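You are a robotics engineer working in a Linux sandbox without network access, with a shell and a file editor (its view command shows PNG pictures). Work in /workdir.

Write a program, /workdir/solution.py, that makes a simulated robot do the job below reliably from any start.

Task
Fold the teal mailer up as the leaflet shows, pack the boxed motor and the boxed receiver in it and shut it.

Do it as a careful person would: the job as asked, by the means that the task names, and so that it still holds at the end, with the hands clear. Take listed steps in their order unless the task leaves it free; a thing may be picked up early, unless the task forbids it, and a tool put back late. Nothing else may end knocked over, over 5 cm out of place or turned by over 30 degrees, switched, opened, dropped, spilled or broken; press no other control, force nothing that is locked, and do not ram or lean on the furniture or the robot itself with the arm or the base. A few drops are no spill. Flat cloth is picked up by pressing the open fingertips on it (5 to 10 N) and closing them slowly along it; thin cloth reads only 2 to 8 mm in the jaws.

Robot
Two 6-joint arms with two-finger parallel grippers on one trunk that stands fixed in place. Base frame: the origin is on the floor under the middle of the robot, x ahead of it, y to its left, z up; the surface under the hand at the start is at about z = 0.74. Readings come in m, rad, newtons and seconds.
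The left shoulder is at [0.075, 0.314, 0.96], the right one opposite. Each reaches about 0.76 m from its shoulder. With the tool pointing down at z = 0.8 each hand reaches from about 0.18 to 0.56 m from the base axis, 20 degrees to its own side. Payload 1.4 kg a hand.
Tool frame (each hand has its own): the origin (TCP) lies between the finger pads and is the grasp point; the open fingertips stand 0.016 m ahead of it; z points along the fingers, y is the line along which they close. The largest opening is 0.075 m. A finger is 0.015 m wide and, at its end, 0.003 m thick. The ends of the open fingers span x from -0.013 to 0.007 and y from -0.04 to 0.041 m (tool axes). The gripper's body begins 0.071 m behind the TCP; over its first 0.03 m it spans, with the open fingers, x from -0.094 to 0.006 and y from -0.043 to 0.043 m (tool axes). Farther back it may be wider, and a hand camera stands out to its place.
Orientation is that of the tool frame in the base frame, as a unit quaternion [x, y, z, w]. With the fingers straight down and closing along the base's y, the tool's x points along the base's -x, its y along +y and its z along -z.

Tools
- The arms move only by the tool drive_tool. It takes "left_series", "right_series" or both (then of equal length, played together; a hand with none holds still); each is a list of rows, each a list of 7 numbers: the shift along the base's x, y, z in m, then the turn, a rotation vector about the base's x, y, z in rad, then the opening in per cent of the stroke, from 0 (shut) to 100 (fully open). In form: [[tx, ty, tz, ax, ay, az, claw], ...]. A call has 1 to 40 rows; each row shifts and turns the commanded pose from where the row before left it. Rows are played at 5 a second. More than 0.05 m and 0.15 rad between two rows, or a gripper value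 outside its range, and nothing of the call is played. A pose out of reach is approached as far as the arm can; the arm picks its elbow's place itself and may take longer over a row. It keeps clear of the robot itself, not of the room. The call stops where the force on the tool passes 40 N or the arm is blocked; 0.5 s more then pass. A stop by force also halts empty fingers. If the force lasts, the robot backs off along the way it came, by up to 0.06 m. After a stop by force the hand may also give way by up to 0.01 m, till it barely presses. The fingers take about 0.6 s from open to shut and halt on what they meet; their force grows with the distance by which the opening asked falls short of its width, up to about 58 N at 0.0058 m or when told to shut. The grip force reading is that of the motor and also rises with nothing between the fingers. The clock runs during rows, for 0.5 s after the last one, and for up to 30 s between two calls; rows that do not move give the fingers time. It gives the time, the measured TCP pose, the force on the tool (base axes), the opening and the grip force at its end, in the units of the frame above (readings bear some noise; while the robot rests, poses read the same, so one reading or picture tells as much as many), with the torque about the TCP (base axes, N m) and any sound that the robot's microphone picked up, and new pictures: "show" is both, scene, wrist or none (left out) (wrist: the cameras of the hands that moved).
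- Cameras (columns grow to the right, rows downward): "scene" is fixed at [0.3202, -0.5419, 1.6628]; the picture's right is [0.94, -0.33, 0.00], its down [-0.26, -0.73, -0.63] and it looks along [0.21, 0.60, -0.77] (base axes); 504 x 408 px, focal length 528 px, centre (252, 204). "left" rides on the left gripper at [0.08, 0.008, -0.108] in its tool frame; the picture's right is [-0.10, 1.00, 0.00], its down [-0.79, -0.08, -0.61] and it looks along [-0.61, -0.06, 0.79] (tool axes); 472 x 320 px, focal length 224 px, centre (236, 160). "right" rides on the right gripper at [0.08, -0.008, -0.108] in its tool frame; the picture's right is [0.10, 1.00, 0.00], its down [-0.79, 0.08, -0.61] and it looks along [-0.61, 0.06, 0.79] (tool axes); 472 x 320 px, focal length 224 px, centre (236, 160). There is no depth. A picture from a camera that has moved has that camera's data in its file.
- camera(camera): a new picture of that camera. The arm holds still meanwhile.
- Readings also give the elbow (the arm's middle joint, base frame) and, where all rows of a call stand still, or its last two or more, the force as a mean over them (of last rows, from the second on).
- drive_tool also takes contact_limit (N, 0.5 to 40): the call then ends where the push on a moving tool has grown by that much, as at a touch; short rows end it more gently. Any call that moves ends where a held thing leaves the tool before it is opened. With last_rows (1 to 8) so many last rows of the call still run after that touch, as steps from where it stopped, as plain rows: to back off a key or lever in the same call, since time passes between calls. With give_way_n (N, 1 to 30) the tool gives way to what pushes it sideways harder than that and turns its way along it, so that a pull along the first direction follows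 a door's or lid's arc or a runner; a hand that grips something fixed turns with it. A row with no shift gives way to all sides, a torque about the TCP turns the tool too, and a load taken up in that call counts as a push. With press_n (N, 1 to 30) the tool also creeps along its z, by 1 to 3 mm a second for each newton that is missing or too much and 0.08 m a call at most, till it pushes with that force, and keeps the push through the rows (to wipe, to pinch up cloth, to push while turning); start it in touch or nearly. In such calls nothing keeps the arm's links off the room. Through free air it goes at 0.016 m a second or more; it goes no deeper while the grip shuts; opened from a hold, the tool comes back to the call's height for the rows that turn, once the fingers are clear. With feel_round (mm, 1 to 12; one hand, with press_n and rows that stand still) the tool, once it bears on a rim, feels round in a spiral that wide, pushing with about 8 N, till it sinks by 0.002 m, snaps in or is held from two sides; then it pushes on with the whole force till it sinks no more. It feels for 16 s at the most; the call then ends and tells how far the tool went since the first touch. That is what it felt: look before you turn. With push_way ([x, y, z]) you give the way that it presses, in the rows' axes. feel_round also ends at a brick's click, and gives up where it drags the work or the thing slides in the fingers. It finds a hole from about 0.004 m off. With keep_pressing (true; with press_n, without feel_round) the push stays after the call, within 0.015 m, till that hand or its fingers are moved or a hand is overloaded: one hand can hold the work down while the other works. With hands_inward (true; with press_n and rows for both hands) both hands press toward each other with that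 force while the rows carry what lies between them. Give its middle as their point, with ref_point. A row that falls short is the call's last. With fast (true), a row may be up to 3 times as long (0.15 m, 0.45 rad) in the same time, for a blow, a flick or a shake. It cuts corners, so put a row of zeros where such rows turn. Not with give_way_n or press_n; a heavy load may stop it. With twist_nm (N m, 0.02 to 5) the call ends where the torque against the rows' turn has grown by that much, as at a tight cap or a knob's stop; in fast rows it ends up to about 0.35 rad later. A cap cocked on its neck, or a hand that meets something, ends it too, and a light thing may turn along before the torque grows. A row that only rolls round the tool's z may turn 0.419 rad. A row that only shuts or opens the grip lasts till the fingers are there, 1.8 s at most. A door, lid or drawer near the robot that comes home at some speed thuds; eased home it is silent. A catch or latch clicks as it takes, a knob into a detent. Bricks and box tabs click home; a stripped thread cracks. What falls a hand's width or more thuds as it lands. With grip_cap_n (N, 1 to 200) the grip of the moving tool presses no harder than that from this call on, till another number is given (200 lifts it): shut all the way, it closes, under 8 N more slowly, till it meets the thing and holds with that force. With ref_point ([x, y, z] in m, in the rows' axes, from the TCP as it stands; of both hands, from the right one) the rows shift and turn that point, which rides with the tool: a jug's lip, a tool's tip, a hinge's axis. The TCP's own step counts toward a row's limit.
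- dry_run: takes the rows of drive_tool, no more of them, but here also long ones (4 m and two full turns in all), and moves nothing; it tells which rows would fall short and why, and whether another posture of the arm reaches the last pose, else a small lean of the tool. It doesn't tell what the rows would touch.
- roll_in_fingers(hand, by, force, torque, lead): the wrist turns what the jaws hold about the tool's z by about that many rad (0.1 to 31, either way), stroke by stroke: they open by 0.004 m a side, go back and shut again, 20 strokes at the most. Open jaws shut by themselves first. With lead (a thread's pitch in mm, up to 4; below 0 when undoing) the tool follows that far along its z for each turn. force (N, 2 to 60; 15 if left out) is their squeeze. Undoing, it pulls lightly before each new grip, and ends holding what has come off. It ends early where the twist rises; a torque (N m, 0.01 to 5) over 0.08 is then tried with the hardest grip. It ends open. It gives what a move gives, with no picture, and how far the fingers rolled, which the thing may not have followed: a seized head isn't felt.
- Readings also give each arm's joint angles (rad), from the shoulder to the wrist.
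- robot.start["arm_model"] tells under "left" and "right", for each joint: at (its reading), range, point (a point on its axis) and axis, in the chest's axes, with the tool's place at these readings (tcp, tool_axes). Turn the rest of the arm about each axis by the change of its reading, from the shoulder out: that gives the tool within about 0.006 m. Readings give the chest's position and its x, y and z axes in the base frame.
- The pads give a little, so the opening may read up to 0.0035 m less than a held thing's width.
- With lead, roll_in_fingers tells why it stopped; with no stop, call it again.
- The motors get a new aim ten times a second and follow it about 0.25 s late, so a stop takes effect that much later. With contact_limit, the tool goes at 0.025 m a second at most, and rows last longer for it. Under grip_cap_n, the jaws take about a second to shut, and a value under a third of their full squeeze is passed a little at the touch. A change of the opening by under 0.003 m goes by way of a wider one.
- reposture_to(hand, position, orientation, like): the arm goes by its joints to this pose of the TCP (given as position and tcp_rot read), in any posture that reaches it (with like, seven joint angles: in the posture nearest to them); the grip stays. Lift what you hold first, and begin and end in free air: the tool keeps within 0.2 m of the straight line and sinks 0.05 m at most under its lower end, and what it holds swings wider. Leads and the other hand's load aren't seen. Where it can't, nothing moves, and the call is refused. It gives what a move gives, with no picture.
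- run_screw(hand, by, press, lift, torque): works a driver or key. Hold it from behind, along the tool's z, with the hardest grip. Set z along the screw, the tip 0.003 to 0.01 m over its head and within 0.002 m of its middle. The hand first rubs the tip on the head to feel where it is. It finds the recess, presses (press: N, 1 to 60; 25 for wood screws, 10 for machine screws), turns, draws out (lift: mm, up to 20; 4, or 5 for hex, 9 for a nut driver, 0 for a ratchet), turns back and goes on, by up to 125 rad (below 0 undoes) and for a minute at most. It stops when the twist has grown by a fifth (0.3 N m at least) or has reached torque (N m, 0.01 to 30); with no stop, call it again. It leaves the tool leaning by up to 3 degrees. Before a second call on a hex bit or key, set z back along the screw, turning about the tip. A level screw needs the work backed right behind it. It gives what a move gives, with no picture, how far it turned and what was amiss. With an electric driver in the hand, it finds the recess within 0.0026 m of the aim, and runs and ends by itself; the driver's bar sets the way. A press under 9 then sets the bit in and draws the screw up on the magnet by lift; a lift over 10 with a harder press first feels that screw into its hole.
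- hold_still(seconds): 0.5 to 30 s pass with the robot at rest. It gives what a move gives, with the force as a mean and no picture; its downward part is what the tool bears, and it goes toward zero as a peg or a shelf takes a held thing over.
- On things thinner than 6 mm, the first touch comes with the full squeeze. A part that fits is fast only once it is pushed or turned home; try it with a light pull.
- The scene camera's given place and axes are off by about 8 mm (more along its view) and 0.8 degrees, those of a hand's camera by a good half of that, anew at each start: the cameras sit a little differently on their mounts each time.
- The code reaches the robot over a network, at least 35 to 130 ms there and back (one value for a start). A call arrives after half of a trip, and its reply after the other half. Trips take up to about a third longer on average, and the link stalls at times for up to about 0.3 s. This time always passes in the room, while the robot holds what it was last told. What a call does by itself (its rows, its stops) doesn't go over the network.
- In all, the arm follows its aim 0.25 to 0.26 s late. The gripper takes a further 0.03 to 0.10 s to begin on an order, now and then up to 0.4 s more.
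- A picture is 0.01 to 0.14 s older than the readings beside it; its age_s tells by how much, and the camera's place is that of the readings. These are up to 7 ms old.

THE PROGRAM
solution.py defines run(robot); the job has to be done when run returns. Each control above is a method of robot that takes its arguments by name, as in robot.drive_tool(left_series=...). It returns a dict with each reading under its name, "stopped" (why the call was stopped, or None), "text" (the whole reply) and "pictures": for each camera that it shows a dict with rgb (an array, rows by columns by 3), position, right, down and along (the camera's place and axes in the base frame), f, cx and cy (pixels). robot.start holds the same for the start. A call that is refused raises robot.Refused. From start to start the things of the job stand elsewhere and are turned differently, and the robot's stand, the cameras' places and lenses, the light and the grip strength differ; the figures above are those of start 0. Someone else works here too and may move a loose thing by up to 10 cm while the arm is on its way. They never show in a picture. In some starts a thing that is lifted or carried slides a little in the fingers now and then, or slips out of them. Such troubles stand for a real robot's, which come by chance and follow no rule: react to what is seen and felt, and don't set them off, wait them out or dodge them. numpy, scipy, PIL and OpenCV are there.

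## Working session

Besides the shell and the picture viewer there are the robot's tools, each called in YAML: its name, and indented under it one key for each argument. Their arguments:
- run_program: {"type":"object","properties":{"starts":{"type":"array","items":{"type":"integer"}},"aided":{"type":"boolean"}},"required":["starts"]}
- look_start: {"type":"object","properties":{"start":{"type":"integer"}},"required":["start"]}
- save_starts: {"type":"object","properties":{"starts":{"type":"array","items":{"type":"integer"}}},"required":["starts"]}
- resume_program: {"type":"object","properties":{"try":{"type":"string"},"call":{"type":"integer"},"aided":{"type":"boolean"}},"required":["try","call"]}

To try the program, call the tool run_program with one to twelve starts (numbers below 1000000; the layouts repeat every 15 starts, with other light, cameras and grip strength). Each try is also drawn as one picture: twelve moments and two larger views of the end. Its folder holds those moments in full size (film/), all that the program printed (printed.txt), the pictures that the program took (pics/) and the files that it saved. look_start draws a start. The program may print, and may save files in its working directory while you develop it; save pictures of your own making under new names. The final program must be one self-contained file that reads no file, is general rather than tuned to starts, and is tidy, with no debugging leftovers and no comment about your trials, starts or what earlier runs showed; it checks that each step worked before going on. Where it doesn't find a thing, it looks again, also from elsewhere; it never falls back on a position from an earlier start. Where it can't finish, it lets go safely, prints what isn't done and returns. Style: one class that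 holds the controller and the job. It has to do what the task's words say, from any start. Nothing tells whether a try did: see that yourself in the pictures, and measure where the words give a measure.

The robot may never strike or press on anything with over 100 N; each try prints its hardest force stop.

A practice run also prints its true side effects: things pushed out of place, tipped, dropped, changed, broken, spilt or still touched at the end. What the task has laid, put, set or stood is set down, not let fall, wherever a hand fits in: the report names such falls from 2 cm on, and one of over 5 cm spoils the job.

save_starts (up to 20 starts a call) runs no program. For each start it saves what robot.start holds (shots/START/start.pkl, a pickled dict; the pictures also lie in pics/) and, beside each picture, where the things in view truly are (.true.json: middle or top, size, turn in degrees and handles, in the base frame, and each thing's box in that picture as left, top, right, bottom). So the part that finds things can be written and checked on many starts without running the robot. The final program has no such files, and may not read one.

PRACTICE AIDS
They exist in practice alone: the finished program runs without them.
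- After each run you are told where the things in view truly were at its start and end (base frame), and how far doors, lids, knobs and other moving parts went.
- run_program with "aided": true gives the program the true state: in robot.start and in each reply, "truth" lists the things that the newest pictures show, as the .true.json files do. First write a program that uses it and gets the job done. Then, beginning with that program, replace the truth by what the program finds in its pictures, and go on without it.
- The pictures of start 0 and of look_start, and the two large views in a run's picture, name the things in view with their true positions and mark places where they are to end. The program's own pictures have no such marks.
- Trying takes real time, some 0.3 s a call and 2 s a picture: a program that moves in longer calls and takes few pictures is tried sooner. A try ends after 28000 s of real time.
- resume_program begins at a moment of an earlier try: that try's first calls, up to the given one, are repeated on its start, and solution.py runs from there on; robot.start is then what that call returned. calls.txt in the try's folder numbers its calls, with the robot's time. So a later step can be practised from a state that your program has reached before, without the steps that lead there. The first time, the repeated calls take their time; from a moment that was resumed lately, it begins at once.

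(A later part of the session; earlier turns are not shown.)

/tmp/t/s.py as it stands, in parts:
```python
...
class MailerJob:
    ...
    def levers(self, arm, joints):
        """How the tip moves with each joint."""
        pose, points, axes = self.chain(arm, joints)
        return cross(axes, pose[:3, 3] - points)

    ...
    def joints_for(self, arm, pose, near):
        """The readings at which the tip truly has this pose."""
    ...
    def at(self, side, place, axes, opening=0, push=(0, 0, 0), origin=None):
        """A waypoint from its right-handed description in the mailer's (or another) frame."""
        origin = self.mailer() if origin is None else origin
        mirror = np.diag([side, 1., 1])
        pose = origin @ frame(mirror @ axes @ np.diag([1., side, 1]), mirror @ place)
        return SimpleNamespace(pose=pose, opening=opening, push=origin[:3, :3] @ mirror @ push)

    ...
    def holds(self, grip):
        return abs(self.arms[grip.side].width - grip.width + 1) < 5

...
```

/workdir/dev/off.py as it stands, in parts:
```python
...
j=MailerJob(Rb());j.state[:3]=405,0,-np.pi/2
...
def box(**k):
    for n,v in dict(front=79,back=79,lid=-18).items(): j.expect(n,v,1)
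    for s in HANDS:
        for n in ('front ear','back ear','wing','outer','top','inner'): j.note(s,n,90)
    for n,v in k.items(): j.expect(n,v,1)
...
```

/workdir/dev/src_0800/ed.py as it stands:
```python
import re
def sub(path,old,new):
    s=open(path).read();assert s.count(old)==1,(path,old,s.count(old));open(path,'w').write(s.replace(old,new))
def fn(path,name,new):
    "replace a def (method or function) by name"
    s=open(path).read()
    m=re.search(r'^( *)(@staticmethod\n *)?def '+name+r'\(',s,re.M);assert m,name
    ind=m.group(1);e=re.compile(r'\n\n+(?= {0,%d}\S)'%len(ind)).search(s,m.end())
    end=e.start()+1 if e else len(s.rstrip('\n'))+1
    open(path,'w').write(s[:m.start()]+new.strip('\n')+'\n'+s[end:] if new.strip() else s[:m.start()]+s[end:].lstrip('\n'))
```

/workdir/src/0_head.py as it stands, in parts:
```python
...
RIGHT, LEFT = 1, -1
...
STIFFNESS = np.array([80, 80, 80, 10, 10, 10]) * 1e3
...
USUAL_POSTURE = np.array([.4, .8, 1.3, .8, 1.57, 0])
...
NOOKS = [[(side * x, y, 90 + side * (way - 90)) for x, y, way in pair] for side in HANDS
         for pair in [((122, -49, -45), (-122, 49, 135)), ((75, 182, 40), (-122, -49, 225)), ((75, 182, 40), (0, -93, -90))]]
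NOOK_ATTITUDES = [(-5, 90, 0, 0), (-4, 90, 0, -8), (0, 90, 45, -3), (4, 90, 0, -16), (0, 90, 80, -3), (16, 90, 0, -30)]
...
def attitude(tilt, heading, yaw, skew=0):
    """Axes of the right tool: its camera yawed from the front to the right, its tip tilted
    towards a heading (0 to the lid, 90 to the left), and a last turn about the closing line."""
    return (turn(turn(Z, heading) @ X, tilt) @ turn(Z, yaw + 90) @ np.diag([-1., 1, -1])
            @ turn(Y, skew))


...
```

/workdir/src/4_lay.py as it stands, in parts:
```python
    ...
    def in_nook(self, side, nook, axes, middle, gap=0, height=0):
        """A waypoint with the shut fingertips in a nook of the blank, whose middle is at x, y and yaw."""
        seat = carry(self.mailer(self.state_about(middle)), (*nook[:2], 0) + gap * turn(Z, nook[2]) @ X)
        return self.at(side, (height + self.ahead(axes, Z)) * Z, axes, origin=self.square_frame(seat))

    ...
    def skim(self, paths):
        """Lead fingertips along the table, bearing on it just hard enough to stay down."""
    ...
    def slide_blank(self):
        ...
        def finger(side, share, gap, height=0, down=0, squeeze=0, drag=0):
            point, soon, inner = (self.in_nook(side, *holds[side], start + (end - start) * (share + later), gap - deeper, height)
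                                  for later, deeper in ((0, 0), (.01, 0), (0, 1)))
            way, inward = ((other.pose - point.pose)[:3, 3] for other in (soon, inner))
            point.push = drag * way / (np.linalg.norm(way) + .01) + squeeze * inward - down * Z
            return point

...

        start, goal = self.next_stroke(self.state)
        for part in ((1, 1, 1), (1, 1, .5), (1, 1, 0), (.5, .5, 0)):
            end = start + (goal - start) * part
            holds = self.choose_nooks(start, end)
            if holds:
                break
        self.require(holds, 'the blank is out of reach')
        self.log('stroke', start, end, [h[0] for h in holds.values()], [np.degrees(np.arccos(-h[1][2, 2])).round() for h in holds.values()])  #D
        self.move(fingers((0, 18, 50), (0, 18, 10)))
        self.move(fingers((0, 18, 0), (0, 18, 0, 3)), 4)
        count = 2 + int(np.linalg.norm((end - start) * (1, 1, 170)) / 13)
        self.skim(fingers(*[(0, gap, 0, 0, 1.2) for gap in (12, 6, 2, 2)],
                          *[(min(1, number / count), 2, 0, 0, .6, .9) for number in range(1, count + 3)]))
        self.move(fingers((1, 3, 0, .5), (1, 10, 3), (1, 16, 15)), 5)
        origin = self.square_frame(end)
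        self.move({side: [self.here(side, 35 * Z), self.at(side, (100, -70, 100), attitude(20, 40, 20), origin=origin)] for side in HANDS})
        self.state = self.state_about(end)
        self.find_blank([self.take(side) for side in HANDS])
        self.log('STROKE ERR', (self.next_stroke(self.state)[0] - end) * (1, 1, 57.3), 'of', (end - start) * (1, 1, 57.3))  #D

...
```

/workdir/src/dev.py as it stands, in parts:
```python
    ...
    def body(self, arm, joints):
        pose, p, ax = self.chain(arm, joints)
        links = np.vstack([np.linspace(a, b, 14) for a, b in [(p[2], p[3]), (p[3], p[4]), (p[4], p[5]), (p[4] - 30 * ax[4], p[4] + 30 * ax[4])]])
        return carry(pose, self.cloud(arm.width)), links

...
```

run_program:
  starts: [31,36,42]
  aided: true

```text
start 31: the program ran to its end; ended at 355 s after 289 calls; force stops 1, the hardest at 40 N; side effects: none; picture: runs/107_start31/film.png
truly, at the start (base frame, m): teal mailer middle [0.394, -0.004, 0.741], turned -110.0 degrees; boxed motor middle [0.531, 0.111, 0.75], turned 156.0 degrees; teal mailer inside top [0.398, -0.006, 0.743], turned -110.0 degrees; boxed receiver middle [0.397, -0.266, 0.748], turned -132.0 degrees; stubby aerial middle [0.318, 0.51, 0.761], turned -90.0 degrees; pink drone battery middle [0.32, 0.42, 0.753], turned -93.0 degrees; teal mailer right inner wall middle [0.335, -0.169, 0.741], turned to -0.0 degrees (shut 90.0, open 0.0); purple thumb nut middle [0.318, 0.563, 0.748], turned -90.0 degrees; teal mailer right wall top middle [0.346, -0.14, 0.741], turned to -0.0 degrees (shut 90.0, open 0.0); teal mailer right outer wall middle [0.356, -0.11, 0.741], turned to -0.0 degrees (shut 90.0, open 0.0); red push-on propeller middle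 [0.448, 0.533, 0.748], turned -70.0 degrees; teal mailer right back ear middle [0.428, -0.122, 0.741], turned to 0.0 degrees (shut 90.0, open 0.0); yellow push-on propeller middle [0.448, 0.408, 0.748], turned -39.0 degrees; teal mailer right front ear middle [0.294, -0.074, 0.741], turned to -0.0 degrees (shut 90.0, open 0.0); teal mailer right lid wing middle [0.498, -0.14, 0.741], turned to 0.0 degrees (shut 90.0, open 0.0); teal mailer back wall middle [0.463, -0.029, 0.741], turned to -0.0 degrees (shut 90.0, open 0.0)
truly, at the end (base frame, m): teal mailer middle [0.402, -0.003, 0.742], turned -94.0 degrees; boxed motor middle [0.499, 0.283, 0.75], turned -106.0 degrees; teal mailer inside top [0.406, -0.003, 0.743], turned -94.0 degrees; boxed receiver middle [0.507, -0.294, 0.748], turned -166.0 degrees; teal mailer right outer wall middle [0.395, -0.114, 0.742], turned to 0.0 degrees (shut 90.0, open 0.0); teal mailer left outer wall middle [0.409, 0.109, 0.742], turned to -0.0 degrees (shut 90.0, open 0.0); teal mailer right wall top middle [0.392, -0.146, 0.742], turned to 0.9 degrees (shut 90.0, open 0.0); teal mailer left front ear middle [0.337, 0.101, 0.742], turned to 0.0 degrees (shut 90.0, open 0.0); teal mailer right front ear middle [0.324, -0.097, 0.742], turned to 0.0 degrees (shut 90.0, open 0.0); teal mailer left wall top middle [0.411, 0.141, 0.742], turned to 0.1 degrees (shut 90.0, open 0.0); teal mailer right inner wall middle [0.391, -0.177, 0.742], turned to 0.6 degrees (shut 90.0, open 0.0); teal mailer left inner wall middle [0.413, 0.172, 0.742], turned to 0.0 degrees (shut 90.0, open 0.0); teal mailer right back ear middle [0.467, -0.106, 0.742], turned to 0.0 degrees (shut 90.0, open 0.0); teal mailer left back ear middle [0.479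, 0.092, 0.742], turned to 0.2 degrees (shut 90.0, open 0.0); teal mailer front wall middle [0.329, 0.002, 0.742], turned to 0.0 degrees (shut 90.0, open 0.0); teal mailer back wall middle [0.475, -0.007, 0.742], turned to 0.0 degrees (shut 90.0, open 0.0)
truly, parts that move: teal mailer right inner wall turns from 90 (shut) to 0 (open) degrees: -0 at the start, -0 to 0.6 on the way, 0.6 at the end; teal mailer right wall top turns from 90 (shut) to 0 (open) degrees: -0 at the start, -0 to 1 on the way, 0.9 at the end; teal mailer right outer wall turns from 90 (shut) to 0 (open) degrees: -0 at the start, -0.1 to 10.2 on the way, 0 at the end; teal mailer right back ear turns from 90 (shut) to 0 (open) degrees: 0 at the start, 0 to 4.4 on the way, 0 at the end; teal mailer right front ear turns from 90 (shut) to 0 (open) degrees: -0 at the start, -0.4 to 8.9 on the way, 0 at the end; teal mailer right lid wing turns from 90 (shut) to 0 (open) degrees: 0 at the start, 0 to 0.7 on the way, 0 at the end; teal mailer back wall turns from 90 (shut) to 0 (open) degrees: -0 at the start, -0.3 to -0 on the way, 0 at the end; teal mailer left front ear turns from 90 (shut) to 0 (open) degrees: -0 at the start, -0 to 0.4 on the way, 0 at the end
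lay: an arm was stopped on its way

start 36: the program crashed; ended at 138 s after 103 calls; force stops 0; side effects: none; picture: runs/107_start36/film.png
truly, at the start (base frame, m): teal mailer middle [0.404, -0.028, 0.741], turned -74.0 degrees; boxed motor middle [0.315, 0.216, 0.75], turned -140.0 degrees; teal mailer inside top [0.408, -0.026, 0.743], turned -74.0 degrees; boxed receiver middle [0.361, -0.377, 0.748], turned -51.0 degrees; teal mailer right front ear middle [0.363, -0.143, 0.741], turned to -0.0 degrees (shut 90.0, open 0.0); teal mailer left wall top middle [0.364, 0.111, 0.741], turned to -0.0 degrees (shut 90.0, open 0.0); teal mailer left outer wall middle [0.373, 0.08, 0.741], turned to -0.0 degrees (shut 90.0, open 0.0); teal mailer left front ear middle [0.308, 0.047, 0.741], turned to -0.0 degrees (shut 90.0, open 0.0); teal mailer left inner wall middle [0.355, 0.14, 0.741], turned to -0.0 degrees (shut 90.0, open 0.0); teal mailer right outer wall middle [0.436, -0.135, 0.741], turned to -0.0 degrees (shut 90.0, open 0.0); teal mailer right wall top middle [0.444, -0.166, 0.741], turned to -0.0 degrees (shut 90.0, open 0.0); teal mailer right inner wall middle [0.453, -0.195, 0.741], turned to -0.0 degrees (shut 90.0, open 0.0); teal mailer left back ear middle [0.445, 0.087, 0.741], turned to 0.0 degrees (shut 90.0, open 0.0); teal mailer front wall middle [0.334, -0.048, 0.741], turned to 0.0 degrees (shut 90.0, open 0.0); teal mailer right back ear middle [0.5, -0.103, 0.741], turned to 0.0 degrees (shut 90.0, open 0.0); teal mailer back wall middle [0.475, -0.007, 0.741], turned to -0.0 degrees (shut 90.0, open 0.0)
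truly, at the end (base frame, m): teal mailer middle [0.44, 0.044, 0.742], turned 176.0 degrees; boxed motor middle [0.315, 0.216, 0.75], turned -140.0 degrees; teal mailer inside top [0.439, 0.04, 0.743], turned 176.0 degrees; boxed receiver middle [0.361, -0.377, 0.748], turned -51.0 degrees; teal mailer tuck flap middle [0.426, -0.167, 0.742], turned to -0.0 degrees (shut 90.0, open 0.0); teal mailer front wall middle [0.444, 0.117, 0.742], turned to 0.1 degrees (shut 90.0, open 0.0); teal mailer right front ear middle [0.346, 0.122, 0.742], turned to 0.1 degrees (shut 90.0, open 0.0); teal mailer lid middle [0.43, -0.1, 0.742], turned to 0.0 degrees (shut 90.0, open 0.0); teal mailer right lid wing middle [0.338, -0.093, 0.742], turned to 0.2 degrees (shut 90.0, open 0.0); teal mailer left front ear middle [0.543, 0.109, 0.742], turned to 0.1 degrees (shut 90.0, open 0.0); teal mailer right outer wall middle [0.328, 0.052, 0.742], turned to 0.1 degrees (shut 90.0, open 0.0); teal mailer left lid wing middle [0.522, -0.105, 0.742], turned to 0.1 degrees (shut 90.0, open 0.0); teal mailer right wall top middle [0.296, 0.054, 0.742], turned to 0.1 degrees (shut 90.0, open 0.0); teal mailer back wall middle [0.435, -0.029, 0.742], turned to -0.0 degrees (shut 90.0, open 0.0); teal mailer right inner wall middle [0.265, 0.056, 0.742], turned to 0.0 degrees (shut 90.0, open 0.0); teal mailer left outer wall middle [0.551, 0.037, 0.742], turned to 0.4 degrees (shut 90.0, open 0.0)
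truly, parts that move: teal mailer right front ear turns from 90 (shut) to 0 (open) degrees: -0 at the start, -0 to 0.1 on the way, 0.1 at the end; teal mailer left wall top turns from 90 (shut) to 0 (open) degrees: -0 at the start, -0 to 0.1 on the way, 0.1 at the end; teal mailer left outer wall turns from 90 (shut) to 0 (open) degrees: -0 at the start, -0 to 0.4 on the way, 0.4 at the end; teal mailer left front ear turns from 90 (shut) to 0 (open) degrees: -0 at the start, -0 to 0.3 on the way, 0.1 at the end; teal mailer left inner wall turns from 90 (shut) to 0 (open) degrees: -0 at the start, -0 to -0 on the way, -0 at the end; teal mailer right outer wall turns from 90 (shut) to 0 (open) degrees: -0 at the start, -0 to 0.1 on the way, 0.1 at the end; teal mailer right wall top turns from 90 (shut) to 0 (open) degrees: -0 at the start, -0 to 0.1 on the way, 0.1 at the end; teal mailer right inner wall turns from 90 (shut) to 0 (open) degrees: -0 at the start, -0 to -0 on the way, 0 at the end
Traceback (most recent call last):
  File "solution.py", line 2241, in exp
    try: j.slide_blank()
         ~~~~~~~~~~~~~^^
  File "solution.py", line 1299, in slide_blank
    self.skim(fingers(*[(0, gap, 0, 0, 1.2) for gap in (12, 6, 2, 2)],
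    ~~~~~~~~~^^^^^^^^^^^^^^^^^^^^^^^^^^^^^^^^^^^^^^^^^^^^^^^^^^^^^^^^^
  File "solution.py", line 1267, in skim
    self.move({side: [point] for side, point in zip(paths, points)}, 5)
    ~~~~~~~~~^^^^^^^^^^^^^^^^^^^^^^^^^^^^^^^^^^^^^^^^^^^^^^^^^^^^^^^^^^
  File "solution.py", line 333, in move
    plans = {side: self.plan(self.arms[side], path, pace) for side, path in paths.items()}
                   ~~~~~~~~~^^^^^^^^^^^^^^^^^^^^^^^^^^^^^
  File "solution.py", line 316, in plan
    joints = self.joints_near(arm, pose, after.wanted, self.levers(arm, after.wanted) @ push / STIFFNESS)
  File "solution.py", line 280, in joints_near
    self.require(np.linalg.norm(fit.fun) < 6, f'the {arm.name} hand cannot reach its place')
    ~~~~~~~~~~~~^^^^^^^^^^^^^^^^^^^^^^^^^^^^^^^^^^^^^^^^^^^^^^^^^^^^^^^^^^^^^^^^^^^^^^^^^^^^
  File "solution.py", line 1839, in require
    raise Failed(trouble)
<run_path>.Failed: the left hand cannot reach its place

During handling of the above exception, another exception occurred:

Traceback (most recent call last):
  File "solution.py", line 2245, in run
    exp(MailerJob(robot))
    ~~~^^^^^^^^^^^^^^^^^^
  File "solution.py", line 2242, in exp
    except Failed as e: j.log('FAILED',e); j.recover()
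                                           ~~~~~~~~~^^
  File "solution.py", line 1871, in recover
    self.inspect()
    ~~~~~~~~~~~~^^
  File "solution.py", line 1849, in inspect
    raise Failed('the mailer is not as it should be')
<run_path>.Failed: the mailer is not as it should be

start 42: the program crashed; ended at 226 s after 174 calls; force stops 0; side effects: none; picture: runs/107_start42/film.png
truly, at the start (base frame, m): teal mailer middle [0.383, -0.101, 0.741], turned -4.0 degrees; boxed motor middle [0.324, 0.246, 0.75], turned -78.0 degrees; teal mailer inside top [0.383, -0.097, 0.743], turned -4.0 degrees; boxed receiver middle [0.451, -0.274, 0.748], turned 162.0 degrees; teal mailer left lid wing middle [0.302, 0.05, 0.741], turned to 0.0 degrees (shut 90.0, open 0.0); teal mailer front wall middle [0.378, -0.173, 0.741], turned to 0.0 degrees (shut 90.0, open 0.0); teal mailer left back ear middle [0.29, -0.022, 0.741], turned to 0.0 degrees (shut 90.0, open 0.0); teal mailer left front ear middle [0.279, -0.164, 0.741], turned to -0.0 degrees (shut 90.0, open 0.0); teal mailer left outer wall middle [0.271, -0.092, 0.741], turned to -0.0 degrees (shut 90.0, open 0.0); teal mailer lid middle [0.394, 0.043, 0.741], turned to -0.0 degrees (shut 90.0, open 0.0); teal mailer right front ear middle [0.476, -0.18, 0.741], turned to -0.0 degrees (shut 90.0, open 0.0); teal mailer left wall top middle [0.24, -0.09, 0.741], turned to -0.0 degrees (shut 90.0, open 0.0); teal mailer back wall middle [0.389, -0.028, 0.741], turned to -0.0 degrees (shut 90.0, open 0.0); teal mailer left inner wall middle [0.209, -0.087, 0.741], turned to -0.0 degrees (shut 90.0, open 0.0); teal mailer tuck flap middle [0.399, 0.111, 0.741], turned to -0.0 degrees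 (shut 90.0, open 0.0); teal mailer right outer wall middle [0.495, -0.109, 0.741], turned to -0.0 degrees (shut 90.0, open 0.0)
truly, at the end (base frame, m): teal mailer middle [0.442, 0.056, 0.742], turned -174.0 degrees; boxed motor middle [0.507, 0.297, 0.75], turned -104.0 degrees; teal mailer inside top [0.442, 0.052, 0.743], turned -174.0 degrees; boxed receiver middle [0.451, -0.274, 0.748], turned 162.0 degrees; teal mailer tuck flap middle [0.463, -0.155, 0.742], turned to 0.1 degrees (shut 90.0, open 0.0); teal mailer front wall middle [0.435, 0.129, 0.742], turned to 0.0 degrees (shut 90.0, open 0.0); teal mailer right front ear middle [0.336, 0.118, 0.742], turned to 0.0 degrees (shut 90.0, open 0.0); teal mailer right lid wing middle [0.364, -0.096, 0.742], turned to 0.0 degrees (shut 90.0, open 0.0); teal mailer lid middle [0.456, -0.087, 0.742], turned to -0.0 degrees (shut 90.0, open 0.0); teal mailer left front ear middle [0.533, 0.137, 0.742], turned to 0.1 degrees (shut 90.0, open 0.0); teal mailer right outer wall middle [0.33, 0.045, 0.742], turned to 0.0 degrees (shut 90.0, open 0.0); teal mailer left lid wing middle [0.548, -0.078, 0.742], turned to 0.1 degrees (shut 90.0, open 0.0); teal mailer right back ear middle [0.35, -0.024, 0.742], turned to 0.0 degrees (shut 90.0, open 0.0); teal mailer back wall middle [0.449, -0.016, 0.742], turned to 0.0 degrees (shut 90.0, open 0.0); teal mailer right wall top middle [0.299, 0.042, 0.742], turned to 0.1 degrees (shut 90.0, open 0.0); teal mailer left outer wall middle [0.553, 0.067, 0.741], turned to -0.0 degrees (shut 90.0, open 0.0)
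truly, parts that move: teal mailer left lid wing turns from 90 (shut) to 0 (open) degrees: 0 at the start, 0 to 0.1 on the way, 0.1 at the end; teal mailer front wall turns from 90 (shut) to 0 (open) degrees: 0 at the start, 0 to 0 on the way, 0 at the end; teal mailer left back ear turns from 90 (shut) to 0 (open) degrees: 0 at the start, 0 to 0.2 on the way, 0 at the end; teal mailer left front ear turns from 90 (shut) to 0 (open) degrees: -0 at the start, -0 to 0.3 on the way, 0.1 at the end; teal mailer left outer wall turns from 90 (shut) to 0 (open) degrees: -0 at the start, -0 to -0 on the way, -0 at the end; teal mailer lid turns from 90 (shut) to 0 (open) degrees: -0 at the start, -0 to -0 on the way, -0 at the end; teal mailer right front ear turns from 90 (shut) to 0 (open) degrees: -0 at the start, -0.1 to -0 on the way, 0 at the end; teal mailer left wall top turns from 90 (shut) to 0 (open) degrees: -0 at the start, -0 to 0.1 on the way, 0.1 at the end
Traceback (most recent call last):
  File "solution.py", line 2241, in exp
    try: j.slide_blank()
         ~~~~~~~~~~~~~^^
  File "solution.py", line 1299, in slide_blank
    self.skim(fingers(*[(0, gap, 0, 0, 1.2) for gap in (12, 6, 2, 2)],
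    ~~~~~~~~~^^^^^^^^^^^^^^^^^^^^^^^^^^^^^^^^^^^^^^^^^^^^^^^^^^^^^^^^^
  File "solution.py", line 1267, in skim
    self.move({side: [point] for side, point in zip(paths, points)}, 5)
    ~~~~~~~~~^^^^^^^^^^^^^^^^^^^^^^^^^^^^^^^^^^^^^^^^^^^^^^^^^^^^^^^^^^
  File "solution.py", line 333, in move
    plans = {side: self.plan(self.arms[side], path, pace) for side, path in paths.items()}
                   ~~~~~~~~~^^^^^^^^^^^^^^^^^^^^^^^^^^^^^
  File "solution.py", line 316, in plan
    joints = self.joints_near(arm, pose, after.wanted, self.levers(arm, after.wanted) @ push / STIFFNESS)
  File "solution.py", line 280, in joints_near
    self.require(np.linalg.norm(fit.fun) < 6, f'the {arm.name} hand cannot reach its place')
    ~~~~~~~~~~~~^^^^^^^^^^^^^^^^^^^^^^^^^^^^^^^^^^^^^^^^^^^^^^^^^^^^^^^^^^^^^^^^^^^^^^^^^^^^
  File "solution.py", line 1839, in require
    raise Failed(trouble)
<run_path>.Failed: the left hand cannot reach its place

During handling of the above exception, another exception occurred:

Traceback (most recent call last):
  File "solution.py", line 2245, in run
    exp(MailerJob(robot))
    ~~~^^^^^^^^^^^^^^^^^^
  File "solution.py", line 2242, in exp
    except Failed as e: j.log('FAILED',e); j.recover()
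                                           ~~~~~~~~~^^
  File "solution.py", line 1871, in recover
    self.inspect()
    ~~~~~~~~~~~~^^
  File "solution.py", line 1849, in inspect
    raise Failed('the mailer is not as it should be')
<run_path>.Failed: the mailer is not as it should be
```

```bash
cd /workdir; for s in 31 36 42; do echo == $s; sed 's/  */ /g; s/\[ /[/g; s/ \]/]/g' runs/107_start$s/log.txt | grep -E "stroke|STROKE|TRY|TROUB|FAIL|stopped|LEAN|DONE" | cut -c1-200; done
```

```text
== 31
62 stroke [427.7 -16.3 4.4] [440. 0. 4.7] [(122, 49, 45), (-122, -49, 225)] [np.float64(5.0), np.float64(5.0)]
80 STROKE ERR [3.5 3.5 -0.4] of [12.3 16.3 19.3]
80 TRY lay 0 margin 5.0
81 DONE 0 [0.409, 0.0, 0.742] -91.0
81 stroke [443.5 3.5 4.7] [454.2 -6.2 -1.3] [(122, -49, -45), (-122, 49, 135)] [np.float64(5.0), np.float64(5.0)]
95 LEAN [1, -1] 3.72
95 r [62.2 -109. 3.8] e [13.7 -6.5 1.1] F [-3.6 1. -4.4] w0 stopped in row 3 (left hand): the force on the tool passed its limit at 40 N (the readings are from after the stop); the commanded pose is n
95 l [108. 103.5 -5.] e [10.4 -17. -6.9] F [-2.4 1.7 0.7] w0 stopped in row 3 (left hand): the force on the tool passed its limit at 40 N (the readings are from after the stop); the commanded pose is 
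95 FAILED an arm was stopped on its way
103 LEAN [-1] 6.45
108 stroke [439.4 7.6 4.2] [420. 0. 4.7] [(122, 49, 45), (-122, -49, 225)] [np.float64(5.0), np.float64(5.0)]
128 STROKE ERR [-1.1 -0.5 -1.4] of [-19.4 -7.6 27.9]
128 TRY lay 0 margin -11.1
128 stroke [418.9 -0.5 4.7] [440. 0. 4.7] [(122, 49, 45), (-122, -49, 225)] [np.float64(5.0), np.float64(5.0)]
143 STROKE ERR [-1. -1.6 -3.6] of [21.1 0.5 1.4]
143 TRY lay 1 margin -0.6
143 stroke [439. -1.6 4.6] [440. 0. 4.7] [(122, 49, 45), (-122, -49, 225)] [np.float64(5.0), np.float64(5.0)]
157 STROKE ERR [-1.5 0.1 -4.] of [1. 1.6 3.6]
157 TRY lay 2 margin -1.8
157 stroke [438.5 0.1 4.6] [440. 0. 4.7] [(122, 49, 45), (-122, -49, 225)] [np.float64(5.0), np.float64(5.0)]
171 STROKE ERR [-2.4 -0.8 -3.] of [1.5 -0.1 4.]
171 TRY lay 3 margin 1.0
172 DONE 1 [0.403, -0.002, 0.742] -94.0
172 stroke [437.6 -0.8 4.7] [453.3 -6.3 -1.5] [(122, -49, -45), (-122, 49, 135)] [np.float64(5.0), np.float64(5.0)]
185 LEAN [1, -1] 2.09
186 LEAN [1, -1] 4.15
187 LEAN [1, -1] 6.16
188 LEAN [1, -1] 8.12
189 LEAN [1, -1] 10.00
190 LEAN [1, -1] 11.82
191 LEAN [1, -1] 13.56
192 LEAN [1, -1] 15.23
192 FAILED an arm was stopped on its way
200 LEAN [-1] 3.84
208 r [-15.8 -105.9 5.2] e [-169.8 -34. -184.8] F [11.3 32.2 117.8] w0 left hand OOR: row 1 (row 1: the arm would meet the other arm; short by 0.025 m and 0.052 rad) right hand OOR: row 1 (row 1: the 
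208 l [57.3 129.7 118.3] e [-88.3 217.5 -71.7] F [-3.6 5.6 4.1] w0 left hand OOR: row 1 (row 1: the arm would meet the other arm; short by 0.025 m and 0.052 rad) right hand OOR: row 1 (row 1: the arm 
213 stroke [449.7 0.6 3.7] [420. 0. 3.7] [(75, 182, 40), (-122, -49, 225)] [np.float64(5.0), np.float64(5.0)]
214 r [124.4 -57.3 4.6] e [35.6 -250.9 -5.6] F [-19.4 34.2 86.5] w0 left hand OOR: row 1 (row 1: the arm would meet the other arm; short by 0.034 m and 0.087 rad) right hand OOR: row 1 (row 1: the arm
214 l [87.8 39.1 116.] e [-46.9 100.8 105.8] F [7.5 -4.6 -16.9] w0 left hand OOR: row 1 (row 1: the arm would meet the other arm; short by 0.034 m and 0.087 rad) right hand OOR: row 1 (row 1: the arm 
214 TROUBLE lay an arm was stopped on its way 
231 TRY lay 0 margin -19.7
231 stroke [449.7 0. 3.7] [420. 0. 3.7] [(75, 182, 40), (-122, -49, 225)] [np.float64(5.0), np.float64(5.0)]
247 STROKE ERR [0.3 -0.7 2.4] of [-29.7 -0. 0.]
247 TRY lay 1 margin -152.9
247 stroke [420.3 -0.7 3.8] [420. 0. 4.7] [(122, 49, 45), (-122, -49, 225)] [np.float64(5.0), np.float64(5.0)]
273 STROKE ERR [-2.5 1.3 -0.4] of [-0.3 0.7 54.9]
273 TRY lay 2 margin -12.5
273 stroke [417.5 1.3 4.7] [440. 0. 4.7] [(122, 49, 45), (-122, -49, 225)] [np.float64(5.0), np.float64(5.0)]
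288 STROKE ERR [-3.2 -1. -3.] of [22.5 -1.3 0.4]
288 TRY lay 3 margin 1.2
289 DONE 2 [0.402, -0.003, 0.742] -94.0 Rt=0.9 Ri=0.6
== 36
36 stroke [450.1 -3.7 5.] [450. 0. 4.7] [(122, -49, -45), (-122, 49, 135)] [np.float64(5.0), np.float64(5.0)]
54 STROKE ERR [-3.3 0.4 1.9] of [-0.1 3.7 -17.6]
54 TRY lay 0 margin 4.3
55 DONE 0 [0.4, -0.01, 0.742] -90.0
55 stroke [446.7 0.4 4.7] [429.7 25.8 -1.9] [(122, 49, 45), (-122, -49, 225)] [np.float64(5.0), np.float64(5.0)]
78 LEAN [1, -1] 2.73
79 LEAN [1, -1] 5.19
80 LEAN [1, -1] 7.57
81 LEAN [1, -1] 9.87
82 LEAN [1, -1] 12.04
83 LEAN [1, -1] 14.18
84 LEAN [1, -1] 16.22
84 FAILED the left hand cannot reach its place
85 LEAN [1] 17.52
89 LEAN [-1] 16.22
90 LEAN [-1] 16.22
93 LEAN [1, -1] 17.60
== 42
62 stroke [383.2 -62.6 6.2] [435. 0. 5.1] [(122, -49, -45), (-75, 182, 140)] [np.float64(5.0), np.float64(9.0)]
91 STROKE ERR [-8.6 2. 3.3] of [51.8 62.6 -60.2]
91 TRY lay 0 margin -72.7
91 stroke [426.4 2. 5.2] [435. 0. 4.7] [(122, -49, -45), (-122, 49, 135)] [np.float64(5.0), np.float64(5.0)]
111 STROKE ERR [-4.6 -2.1 2.5] of [8.6 -2. -27.9]
111 TRY lay 1 margin -9.7
111 stroke [430.4 -2.1 4.8] [450. 0. 4.7] [(122, -49, -45), (-122, 49, 135)] [np.float64(5.0), np.float64(5.0)]
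126 STROKE ERR [-2.2 -2.5 1.8] of [19.6 2.1 -2.5]
126 TRY lay 2 margin 4.7
127 DONE 0 [0.404, 0.004, 0.742] -87.0
127 stroke [447.8 -2.5 4.7] [437.5 0.4 -1.8] [(122, 49, 45), (-122, -49, 225)] [np.float64(5.0), np.float64(5.0)]
150 LEAN [1, -1] 3.98
151 LEAN [1, -1] 6.46
152 LEAN [1, -1] 8.88
153 LEAN [1, -1] 11.22
154 LEAN [1, -1] 13.49
155 LEAN [1, -1] 15.68
155 FAILED the left hand cannot reach its place
156 LEAN [1] 17.77
160 LEAN [-1] 15.68
161 LEAN [-1] 15.68
164 LEAN [1, -1] 17.33
```

```bash
cd /workdir/src
python3 - <<'E'
from ed import *
sub('4_lay.py','''            point, soon, inner = (self.in_nook(side, *holds[side], start + (end - start) * (share + later), gap - deeper, height)
                                  for later, deeper in ((0, 0), (.01, 0), (0, 1)))
            way, inward = ((other.pose - point.pose)[:3, 3] for other in (soon, inner))
            point.push = drag * way / (np.linalg.norm(way) + .01) + squeeze * inward - down * Z
''','''            point, *others = (self.in_nook(hand, *holds[hand], start + (end - start) * (share + later), gap, height)
                              for hand, later in ((side, 0), (side, .01), (-side, 0)))
            way, across = ((other.pose - point.pose)[:3, 3] for other in others)
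            point.push = drag * way / (np.linalg.norm(way) + .1) + squeeze * across / np.linalg.norm(across) - down * Z
''')
sub('4_lay.py',"for gap in (12, 6, 2, 2)],","for gap in (11, 5, 0, 0)],")
sub('4_lay.py',"(min(1, number / count), 2, 0, 0, .6, .9)","(min(1, number / count), 0, 0, 0, .8, .9)")
sub('4_lay.py',"(1, 3, 0, .5), (1, 10, 3)","(1, 1, 0, .5), (1, 10, 3)")
sub('4_lay.py',"[np.degrees(np.arccos(-h[1][2, 2])).round() for h in holds.values()]","np.array([np.degrees(np.arccos(-h[1][2, 2])) for h in holds.values()])")
sub('0_head.py',"[((122, -49, -45), (-122, 49, 135)), ((75, 182, 40), (-122, -49, 225)), ((75, 182, 40), (0, -93, -90))]",
 "[((122, -52, -45), (-122, 52, 135)), ((75, 184, 40), (-122, -52, 225)), ((75, 184, 40), (0, -96, -90))]")
E
cd ../dev; cat sim.py | head -70
cat > g.py <<'E'
from off import *
from scipy.spatial import cKDTree
def aim(side,p):
    arm=j.arms[side];q=j.joints_for(arm,p.pose,USUAL_POSTURE);arm.width=max(p.opening,2)
    return q,q+j.levers(arm,q)@p.push/STIFFNESS
def where(qs):
    a,b=[j.body(arm,q) for arm,q in zip(j.arms.values(),qs)]
    out=[]
    for i in (0,1):
        for k in (0,1):
            d,n=cKDTree(a[i]).query(b[k]);m=d.argmin();out.append((d[m]-36*(i+k),i,k,b[k][m]))
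    o=min(out,key=lambda t:t[0]);return '%.0f(%d%d %s)'%(o[0],o[1],o[2],o[3].round())
box(back=90,front=81)
for htilt,ear,hskew in [(2,90,-47),(-2,90,-47),(-2,84,-47),(-2,80,-47),(-2,84,-58)]:
  h=j.at(LEFT,(80-25*np.cos(np.radians(180-ear))*-1*-1*-1-1.5,44.5-25,28),attitude(htilt,90,90-ear,hskew),0,-16*Z)
  for wt,down,op in [(-1,4,10),(-4,4,10),(-4,14,10),(-4,0,28)]:
    w=j.at(RIGHT,(81,2,20),attitude(wt,90,0,-32),op,-down*Z)
    r,l=aim(RIGHT,w),aim(LEFT,h)
    print((htilt,ear,hskew),(wt,down,op),'true',where((r[0],l[0])),'aim',where((r[1],l[1])))
E
python3 g.py
```

```text
#!/usr/bin/env python3
"""dry-run solution.py offline on a fake robot that goes where it is told (finds unreachable poses and crashes)"""
import sys,os,pickle,glob,numpy as np,runpy,traceback
from scipy.spatial.transform import Rotation
os.makedirs('/tmp/sim',exist_ok=True);os.chdir('/tmp/sim')
G=runpy.run_path('/workdir/solution.py');MJ=G['MailerJob']
st=pickle.load(open('/workdir/shots/3/start.pkl','rb'))
class Rb:
    start=st;t=0;Refused=KeyError
    def reposture_to(s,**k): return dict(st,stopped=None,text='',time_s=s.t)
    def drive_tool(s,**k):
        s.t+=.2*max(len(v) for n,v in k.items() if n.endswith('series'))+.7
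        return dict(st,stopped=None,text='',time_s=s.t)
    def hold_still(s,**k): return dict(st,stopped=None,text='',time_s=s.t)
def read_arm(self,arm):
    if not hasattr(arm,'wanted'): return old(self,arm)
    arm.joints=arm.wanted;arm.read=self.chain(arm,arm.joints)[0];arm.width=max(arm.opening,2.5)
old=MJ.read_arm;MJ.read_arm=read_arm
MJ.true_angles=lambda s,k:{p:s.angle(p) for p in G['PANELS'][1:]}
MJ.peek=lambda s,*a:'';MJ.look=lambda s,*a,**k:True;MJ.mark=lambda s,n:None
def trace(self,paths):
    for a in self.arms.values():
        if not hasattr(a,'rows'): a.rows=[(a.wanted,self.solve(a,a.aim,a.wanted)[0],a.opening)]
    rows=[a.rows if a.side in paths else a.rows[-1:] for a in self.arms.values()]
    n=max(map(len,rows));g=[];m=[]
    for i in sorted({*range(0,n,2),n-1}):
        r=[x[min(i,len(x)-1)] for x in rows]
        for a,x in zip(self.arms.values(),r): a.width=x[2]
        g.append([self.gap([x[k] for x in r]) for k in (0,1)]+[i])
    g=np.array(g);w=[]
    for a,rr in zip(self.arms.values(),rows):
        if a.side in paths:
            q=np.array([x[k] for x in rr for k in (0,1)]);mg=np.minimum(q-a.limits[:,0],np.minimum(a.limits[:,1],[9,9,2.75,9,9,9])-q).min(0)
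            if mg.min()<.12: w.append(f'{a.name[0]}J{mg.argmin()+1} {mg.min():.2f}')
    for k,nm in enumerate(('GAP','AIMGAP')):
        if g[:,k].min()<(12,22)[k]: w.append(f'{nm} {g[:,k].min():.0f}@{g[g[:,k].argmin(),2]:.0f}/{n}')
    if PACE[0]>=12 or os.environ.get('C'):
        import cv2
        if not DT: DT.extend(cv2.distanceTransform(np.uint8(self.panel_map!=i+1),cv2.DIST_L2,5)/2 for i in range(len(G['PANELS'])))
        F=np.linalg.inv(self.panel_frames(self.state)[0])
        for a,rr in zip(self.arms.values(),rows):
            if a.side not in paths: continue
            best={}
            for i,x in enumerate(rr):
                c=self.cloud(x[2]);c=c[c[:,2]<-10];P=G['carry'](self.true_pose(a,x[0]),c)
                v=P[:,2].min()-740
                if v<best.get('table',(3,))[0]: best['table']=(v,i,0)
                for k,f in enumerate(F):
                    L=G['carry'](f,P);cell=np.clip((L[:,:2]+(210,110))*2,0,(839,719));ex=np.linalg.norm(cell/2-(210,110)-L[:,:2],axis=1);cell=cell.astype(int)
                    d=np.hypot(DT[k][cell[:,1],cell[:,0]]+ex,L[:,2]-1.5)-1.5;need=np.minimum(-c[:,2]*.12,10);j=(d-need).argmin();nm=self.short(G['PANELS'][k])
                    if d[j]-need[j]<0 and d[j]<best.get(nm,(99,))[0]: best[nm]=(d[j],i,-c[j,2])
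            w+=[f'{a.name[0]}:{k}{v[0]:.0f}@{v[1]}/{len(rr)}s{v[2]:.0f}' for k,v in best.items()]
    for a,rr in zip(self.arms.values(),rows):
        if a.side in paths:
            B=[self.body(a,x[k]) for x in rr[::2]+rr[-1:] for k in (0,1)]
            r=min(min(np.hypot(*b[0][:,:2].T).min(),np.hypot(*b[1][:,:2].T).min()-36) for b in B)
            if r<float(os.environ.get('R',192)): w.append(f'{a.name[0]}BODY {r:.0f} J3 {max(x[1][2] for x in rr):.2f}')
    for a in self.arms.values(): a.width=max(a.opening,2.5)
    if getattr(self,'leaned',0)>.01: w.append('LEAN %.0f'%np.degrees(self.leaned))
    self.leaned=0
    if os.environ.get('V'): print(self.calls,g.round().tolist())
    if w: print(self.calls,[f'{f.name}:{f.lineno}' for f in traceback.extract_stack()[-6:-3] if 'solution' in f.filename],*w)
MJ.trace=trace
DT=[];PACE=[0];om=MJ.move
def move(self,paths,pace=35,**k): PACE[0]=pace;return om(self,paths,pace,**k)
MJ.move=move
MJ.log=lambda s,*a:print(*a) if a and str(a[0]) in ('UNREACH','TROUBLE','FAILED','say') else None
r=Rb()
try: G['run'](r);print('ok t=%.0f'%r.t)
except Exception: print(getattr(MJ,'unreach',''),traceback.format_exc(limit=-5)[-900:])
(2, 90, -47) (-1, 4, 10) true 25(11 [362.  50. 969.]) aim 53(11 [346.  64. 908.])
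(2, 90, -47) (-4, 4, 10) true 15(11 [362.  50. 969.]) aim 43(11 [346.  64. 908.])
(2, 90, -47) (-4, 14, 10) true 15(11 [362.  50. 969.]) aim 38(11 [346.  64. 908.])
(2, 90, -47) (-4, 0, 28) true 15(11 [362.  50. 969.]) aim 48(11 [346.  64. 908.])
(-2, 90, -47) (-1, 4, 10) true 12(11 [362.  37. 967.]) aim 43(11 [347.  51. 907.])
(-2, 90, -47) (-4, 4, 10) true 3(11 [362.  37. 967.]) aim 33(11 [347.  51. 907.])
(-2, 90, -47) (-4, 14, 10) true 3(11 [362.  37. 967.]) aim 26(11 [347.  51. 907.])
(-2, 90, -47) (-4, 0, 28) true 3(11 [362.  37. 967.]) aim 38(11 [347.  51. 907.])
(-2, 84, -47) (-1, 4, 10) true 22(11 [362.  48. 970.]) aim 51(11 [346.  61. 908.])
(-2, 84, -47) (-4, 4, 10) true 12(11 [362.  48. 970.]) aim 41(11 [346.  61. 908.])
(-2, 84, -47) (-4, 14, 10) true 12(11 [362.  48. 970.]) aim 36(11 [346.  61. 908.])
(-2, 84, -47) (-4, 0, 28) true 12(11 [362.  48. 970.]) aim 46(11 [346.  61. 908.])
(-2, 80, -47) (-1, 4, 10) true 28(11 [363.  54. 972.]) aim 56(11 [347.  67. 909.])
(-2, 80, -47) (-4, 4, 10) true 18(11 [363.  54. 972.]) aim 46(11 [347.  67. 909.])
(-2, 80, -47) (-4, 14, 10) true 18(11 [363.  54. 972.]) aim 41(11 [347.  67. 909.])
(-2, 80, -47) (-4, 0, 28) true 18(11 [363.  54. 972.]) aim 51(11 [347.  67. 909.])
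(-2, 84, -58) (-1, 4, 10) true 48(11 [326.  56. 957.]) aim 76(11 [312.  68. 895.])
(-2, 84, -58) (-4, 4, 10) true 39(11 [326.  56. 957.]) aim 67(11 [312.  68. 895.])
(-2, 84, -58) (-4, 14, 10) true 39(11 [326.  56. 957.]) aim 59(11 [312.  68. 895.])
(-2, 84, -58) (-4, 0, 28) true 39(11 [326.  56. 957.]) aim 71(11 [312.  68. 895.])
```

```bash
cd /workdir; grep -l "blocked" runs/{09[4-9],10*}*/log.txt | while read f; do echo $f $(grep "blocked" $f | sed 's/  */ /g; s/; the comm.*//' | cut -c1-130 | head -2); done; grep -n "grip_cap_n\|contact_limit" src/[0-8]*.py | cut -c1-140; cat src/8_lid.py; cat src/x/restsim.py
```

```text
runs/106_start33/log.txt 263 l [75.9 23.5 32.2] e [1.6 4.7 2.6] F [ -0.5 -0.6 -18.1] w2 stopped in row 4 (left hand): the arm was blocked
runs/106_start41/log.txt 262 l [75.3 24.6 27.2] e [ 0.7 1.8 -2.4] F [ -0.3 -0. -19.1] w2 stopped in row 4 (left hand): the arm was blocked
runs/107_start31/log.txt 208 r [ -15.8 -105.9 5.2] e [-169.8 -34. -184.8] F [ 11.3 32.2 117.8] w0 left hand OOR: row 1 (row 1: the arm would meet the other 208 l [ 57.3 129.7 118.3] e [-88.3 217.5 -71.7] F [-3.6 5.6 4.1] w0 left hand OOR: row 1 (row 1: the arm would meet the other arm;
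src/4_boxes.py:141:            self.move({side: [self.box_grip(grip, place)] * 7}, grip_cap_n=BOX_SQUEEZE)
src/4_boxes.py:154:        self.move({side: [self.here(side, opening=opening)] * 4}, grip_cap_n=200)
src/8_run.py:30:                    self.move({side: [self.here(side, shift, opening)] * 2}, 12, grip_cap_n=200)

    # ---- Lid ----

    def fold_wing(self, side):
        """Fold a wing nearly flat and hold it there, until it springs back no farther than square."""
        def poker(degrees, force=0, gap=0):
            self.note(side, 'wing', degrees)
            self.expect('lid', lid + force * 3 * np.cos(np.radians(degrees)), 3)
            return self.against(side, 'wing', (109, 153), attitude(55, 85, 0, -20), force * Z, gap)

        for deeper in (3, 1.5, 5, 9):
            start, lid = self.angle(('wing', side)), self.angle('lid')
            behind = poker(start, gap=6)
            self.move({side: [self.shifted(side, behind, (50, -10, 35)), self.shifted(side, behind, (30, 0, 6))]})
            self.move({side: [behind]}, 6)
            self.move({side: [poker(degrees, 1.6, -deeper * degrees / 158) for degrees in np.linspace(start + 8, 158, 12)]}, 6)
            self.log('wing', deeper, self.peek(side, -side))  #D
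            self.wait(10)
            self.move({side: [poker(135, 1), poker(112, .5), poker(92), poker(80, gap=8)]}, 10)
            self.move({side: [self.shifted(side, poker(80, gap=8), (45, -5, 30))]})
            self.note(side, 'wing', 88)
            self.look(side)
            if self.angle(('wing', side)) > 87:
                return

    def closing(self):
        """How many degrees forward of upright the lid stands."""
        return self.angle('lid') + self.angle('back') - 90

    def set_lid(self, closing, tuck):
        """Expect the lid this many degrees forward of upright, and the tuck flap at its angle."""
        self.expect('lid', closing + 90 - self.angle('back'), 6)
        self.expect('tuck', tuck, 8)

    def fold_tuck(self, side):
        """Crease the tuck flap by a twist of the hand that pinches it, then bring the lid forward by it."""
        def about(opening, x=48, y=214):
            return self.at(side, carry(self.lie(side, 'tuck'), (x, y, CARD / 2)), attitude(slope, 0, 90, -34), opening)

        def grip(closing, tuck, opening=0, back=0, down=7):
            self.set_lid(closing, tuck)
            return self.pinch(side, 'tuck', tuck, (48, 214), attitude(-90, 0, 90, -34), opening, back, push=-down * Z)

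        slope, deeper = np.clip(self.closing() + self.angle('tuck'), 4, 64), 5 * self.tries
        self.move({side: [about(50, 150, 220), about(50, 95, 225)]})
        self.move({side: [about(opening) for opening in (50, 25, 25, 14, 14, 0, 0, 0)]}, 8)
        self.log('tuck pinched', self.arms[side].width, self.peek(-side))  #D
        self.require(self.arms[side].width > 1.2, 'the fingers missed the tuck flap')
        if self.arms[-side].force.any():
            self.move({side: [grip(-20, degrees, down=3) for degrees in (27, 40, 52, 65)]}, 6)
            self.release(-side)
            self.stand_by(-side)
        self.move({side: [grip(-20, 65, down=5), grip(-22, 86, down=6), grip(-28 - deeper, 96 + deeper)]}, 6)
        self.log('tuck most', self.peek(-side))  #D
        self.wait(9)
        self.move({side: [grip(-15, 78), grip(3, 62), grip(20, 48, down=5)]}, 6)
        self.wait(8)
        self.move({side: [grip(10, 53, down=2)] + [grip(3, 56, opening, down=0) for opening in (0, 12, 30)]}, 6)
        self.move({side: [grip(3, 56, 30, 50, 0)]}, 15)

    def close_lid(self, side):
        """Take the lid and its tuck flap between two fingertips, lead the flap into the box and press the lid
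        down. The other hand stands behind the back wall, so that the mailer cannot slide away."""
        def backstop(gap, force=0):
            return self.against(-side, 'back', (0, 86), attitude(54, 90, 0), force * Z, gap)

        def corner(closing, tuck, tilt, gap, force, forward=0, lift=0):
            self.set_lid(closing, tuck)
            axes, flap, lid = attitude(tilt, 0, 90, -33), self.lie(side, 'tuck'), self.lie(side, 'lid')
            across, normal = turn(X, tilt) @ Y, lid[:3, 2]
            front = carry(flap, (0, 222 - closing / 25, -self.ahead(axes, flap[:3, 2], 1)))
            span = ((lid[:3, 3] - front) @ normal - self.ahead(axes, normal, 1) - gap) / (across @ normal)
            return self.at(side, front + across * span / 2 + lift * Z, axes, span - 2.5, forward * normal - force * lid[:3, 1])

        def on_lid(closing, tilt, opening, down):
            self.set_lid(closing, 80)
            axes, lid = attitude(tilt, 0, 90, -33), self.lie(side, 'lid')
            behind = carry(lid, (0, 154, -self.ahead(axes, lid[:3, 2], 1)))
            return self.at(side, behind - turn(X, tilt) @ Y * (opening / 2 + 1.25), axes, opening, -down * Z)

        way_in = [self.shifted(-side, backstop(0), shift) for shift in ((130, 10, 70), (70, 35, 45), (0, 22, 0))]
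        self.move({-side: way_in})
        self.move({-side: [backstop(2)]}, 4)
        self.look(side, shift=3)
        start, tuck = self.closing(), self.angle('tuck')
        early = np.clip(start + 15, 12, 48)
        tilt = np.interp(early, (15, 34, 48), (-4, 8, 18))
        above = corner(start, tuck, tilt, 20, 0, lift=12)
        self.move({side: [self.shifted(side, above, (40, 0, 30)), above]}, 25)
        self.move({side: [corner(start, tuck, tilt, 20, .3)]}, 5)
        self.steer({side: [corner(early - 3, 78, tilt, 15, 1.3, .4), corner(early, 97, tilt, 8, 2.4, .5),
                           corner(early + 3, 97, tilt, 0, 2.7, .8), corner(max(early + 3, 36), 97, max(tilt, 10), 0, 2.7, .8)]}, 5, 14, 10)
        self.steer({side: [corner(closing, 97, tilt, 0, 2.7, .6) for closing, tilt in ((max(early + 3, 46), 17), (56, 21), (64, 24))]
                    + [corner(72, 93, 24, 0, 2.7, 1)], -side: [backstop(0, 1.3)] * 4}, 5, 14, 10)
        self.steer({side: [on_lid(75, 17, 58, 5), on_lid(78, 9, 66, 8)] + [on_lid(closing, 3, 68, 9) for closing in (83, 88, 92)]}, 4, 20, (5, 5, 0))
        self.wait(10)
        self.move({side: [self.here(side), self.here(side, 25 * Z)], -side: way_in[-1:]}, 6)
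        self.log('let go', self.peek(side))  #D
        self.move({side: [self.here(side, 90 * Z)]})
        self.move({-side: way_in[1::-1]})
        self.inspect()

    def square_up(self):
        """Squeeze the front and back walls upright; their ears stick in the side walls and keep them so."""
        def pads(front, back, force=0, gap=0):
            self.expect('front', front, 3)
            self.expect('back', back, 3)
            return {RIGHT: self.against(RIGHT, 'front', (-20, -90), attitude(50, 25, 75, -12), force * Z, gap),
                    LEFT: self.against(LEFT, 'back', (17, 94), attitude(50, 90, 0, 5), force * Z, gap)}

        def go(pace, *steps):
            self.move({side: [step[side] for step in steps] for side in HANDS}, pace)

        front, back, lid = (self.angle(name) for name in ('front', 'back', 'lid'))
        near = pads(front, back, gap=12)
        above = {RIGHT: self.shifted(RIGHT, near[RIGHT], (30, 5, 60)), LEFT: self.shifted(LEFT, near[LEFT], (60, 5, 70))}
        go(35, above, near)
        go(3, pads(front, back, gap=4), pads(front, back, .5), pads(92, 92, 6.5))
        self.log('squeezed', self.peek(RIGHT, LEFT))  #D
        self.wait(15)
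        go(3, pads(90, 90, 3), pads(90, 90), pads(90, 88, gap=18))
        go(35, above)
        self.set_lid(90, 85)
        self.inspect()
def exp(job):
    import os
    job.state[:3]=float(os.environ.get('X0',405)),0,-np.pi/2
    for a in job.arms.values(): a.limits[2]=ELBOW_RANGE
    job.pack=lambda:None;job.target=(job.state[0],0);job.state[1]=float(os.environ.get('Y0',0));job.state[2]+=np.radians(float(os.environ.get('A0',0)));job.squareness=lambda:0
    ow=MailerJob.wrap_strip
    def w(s,side): ow(s,side);s.clicked=True
    MailerJob.wrap_strip=w
    job.run(1)
```

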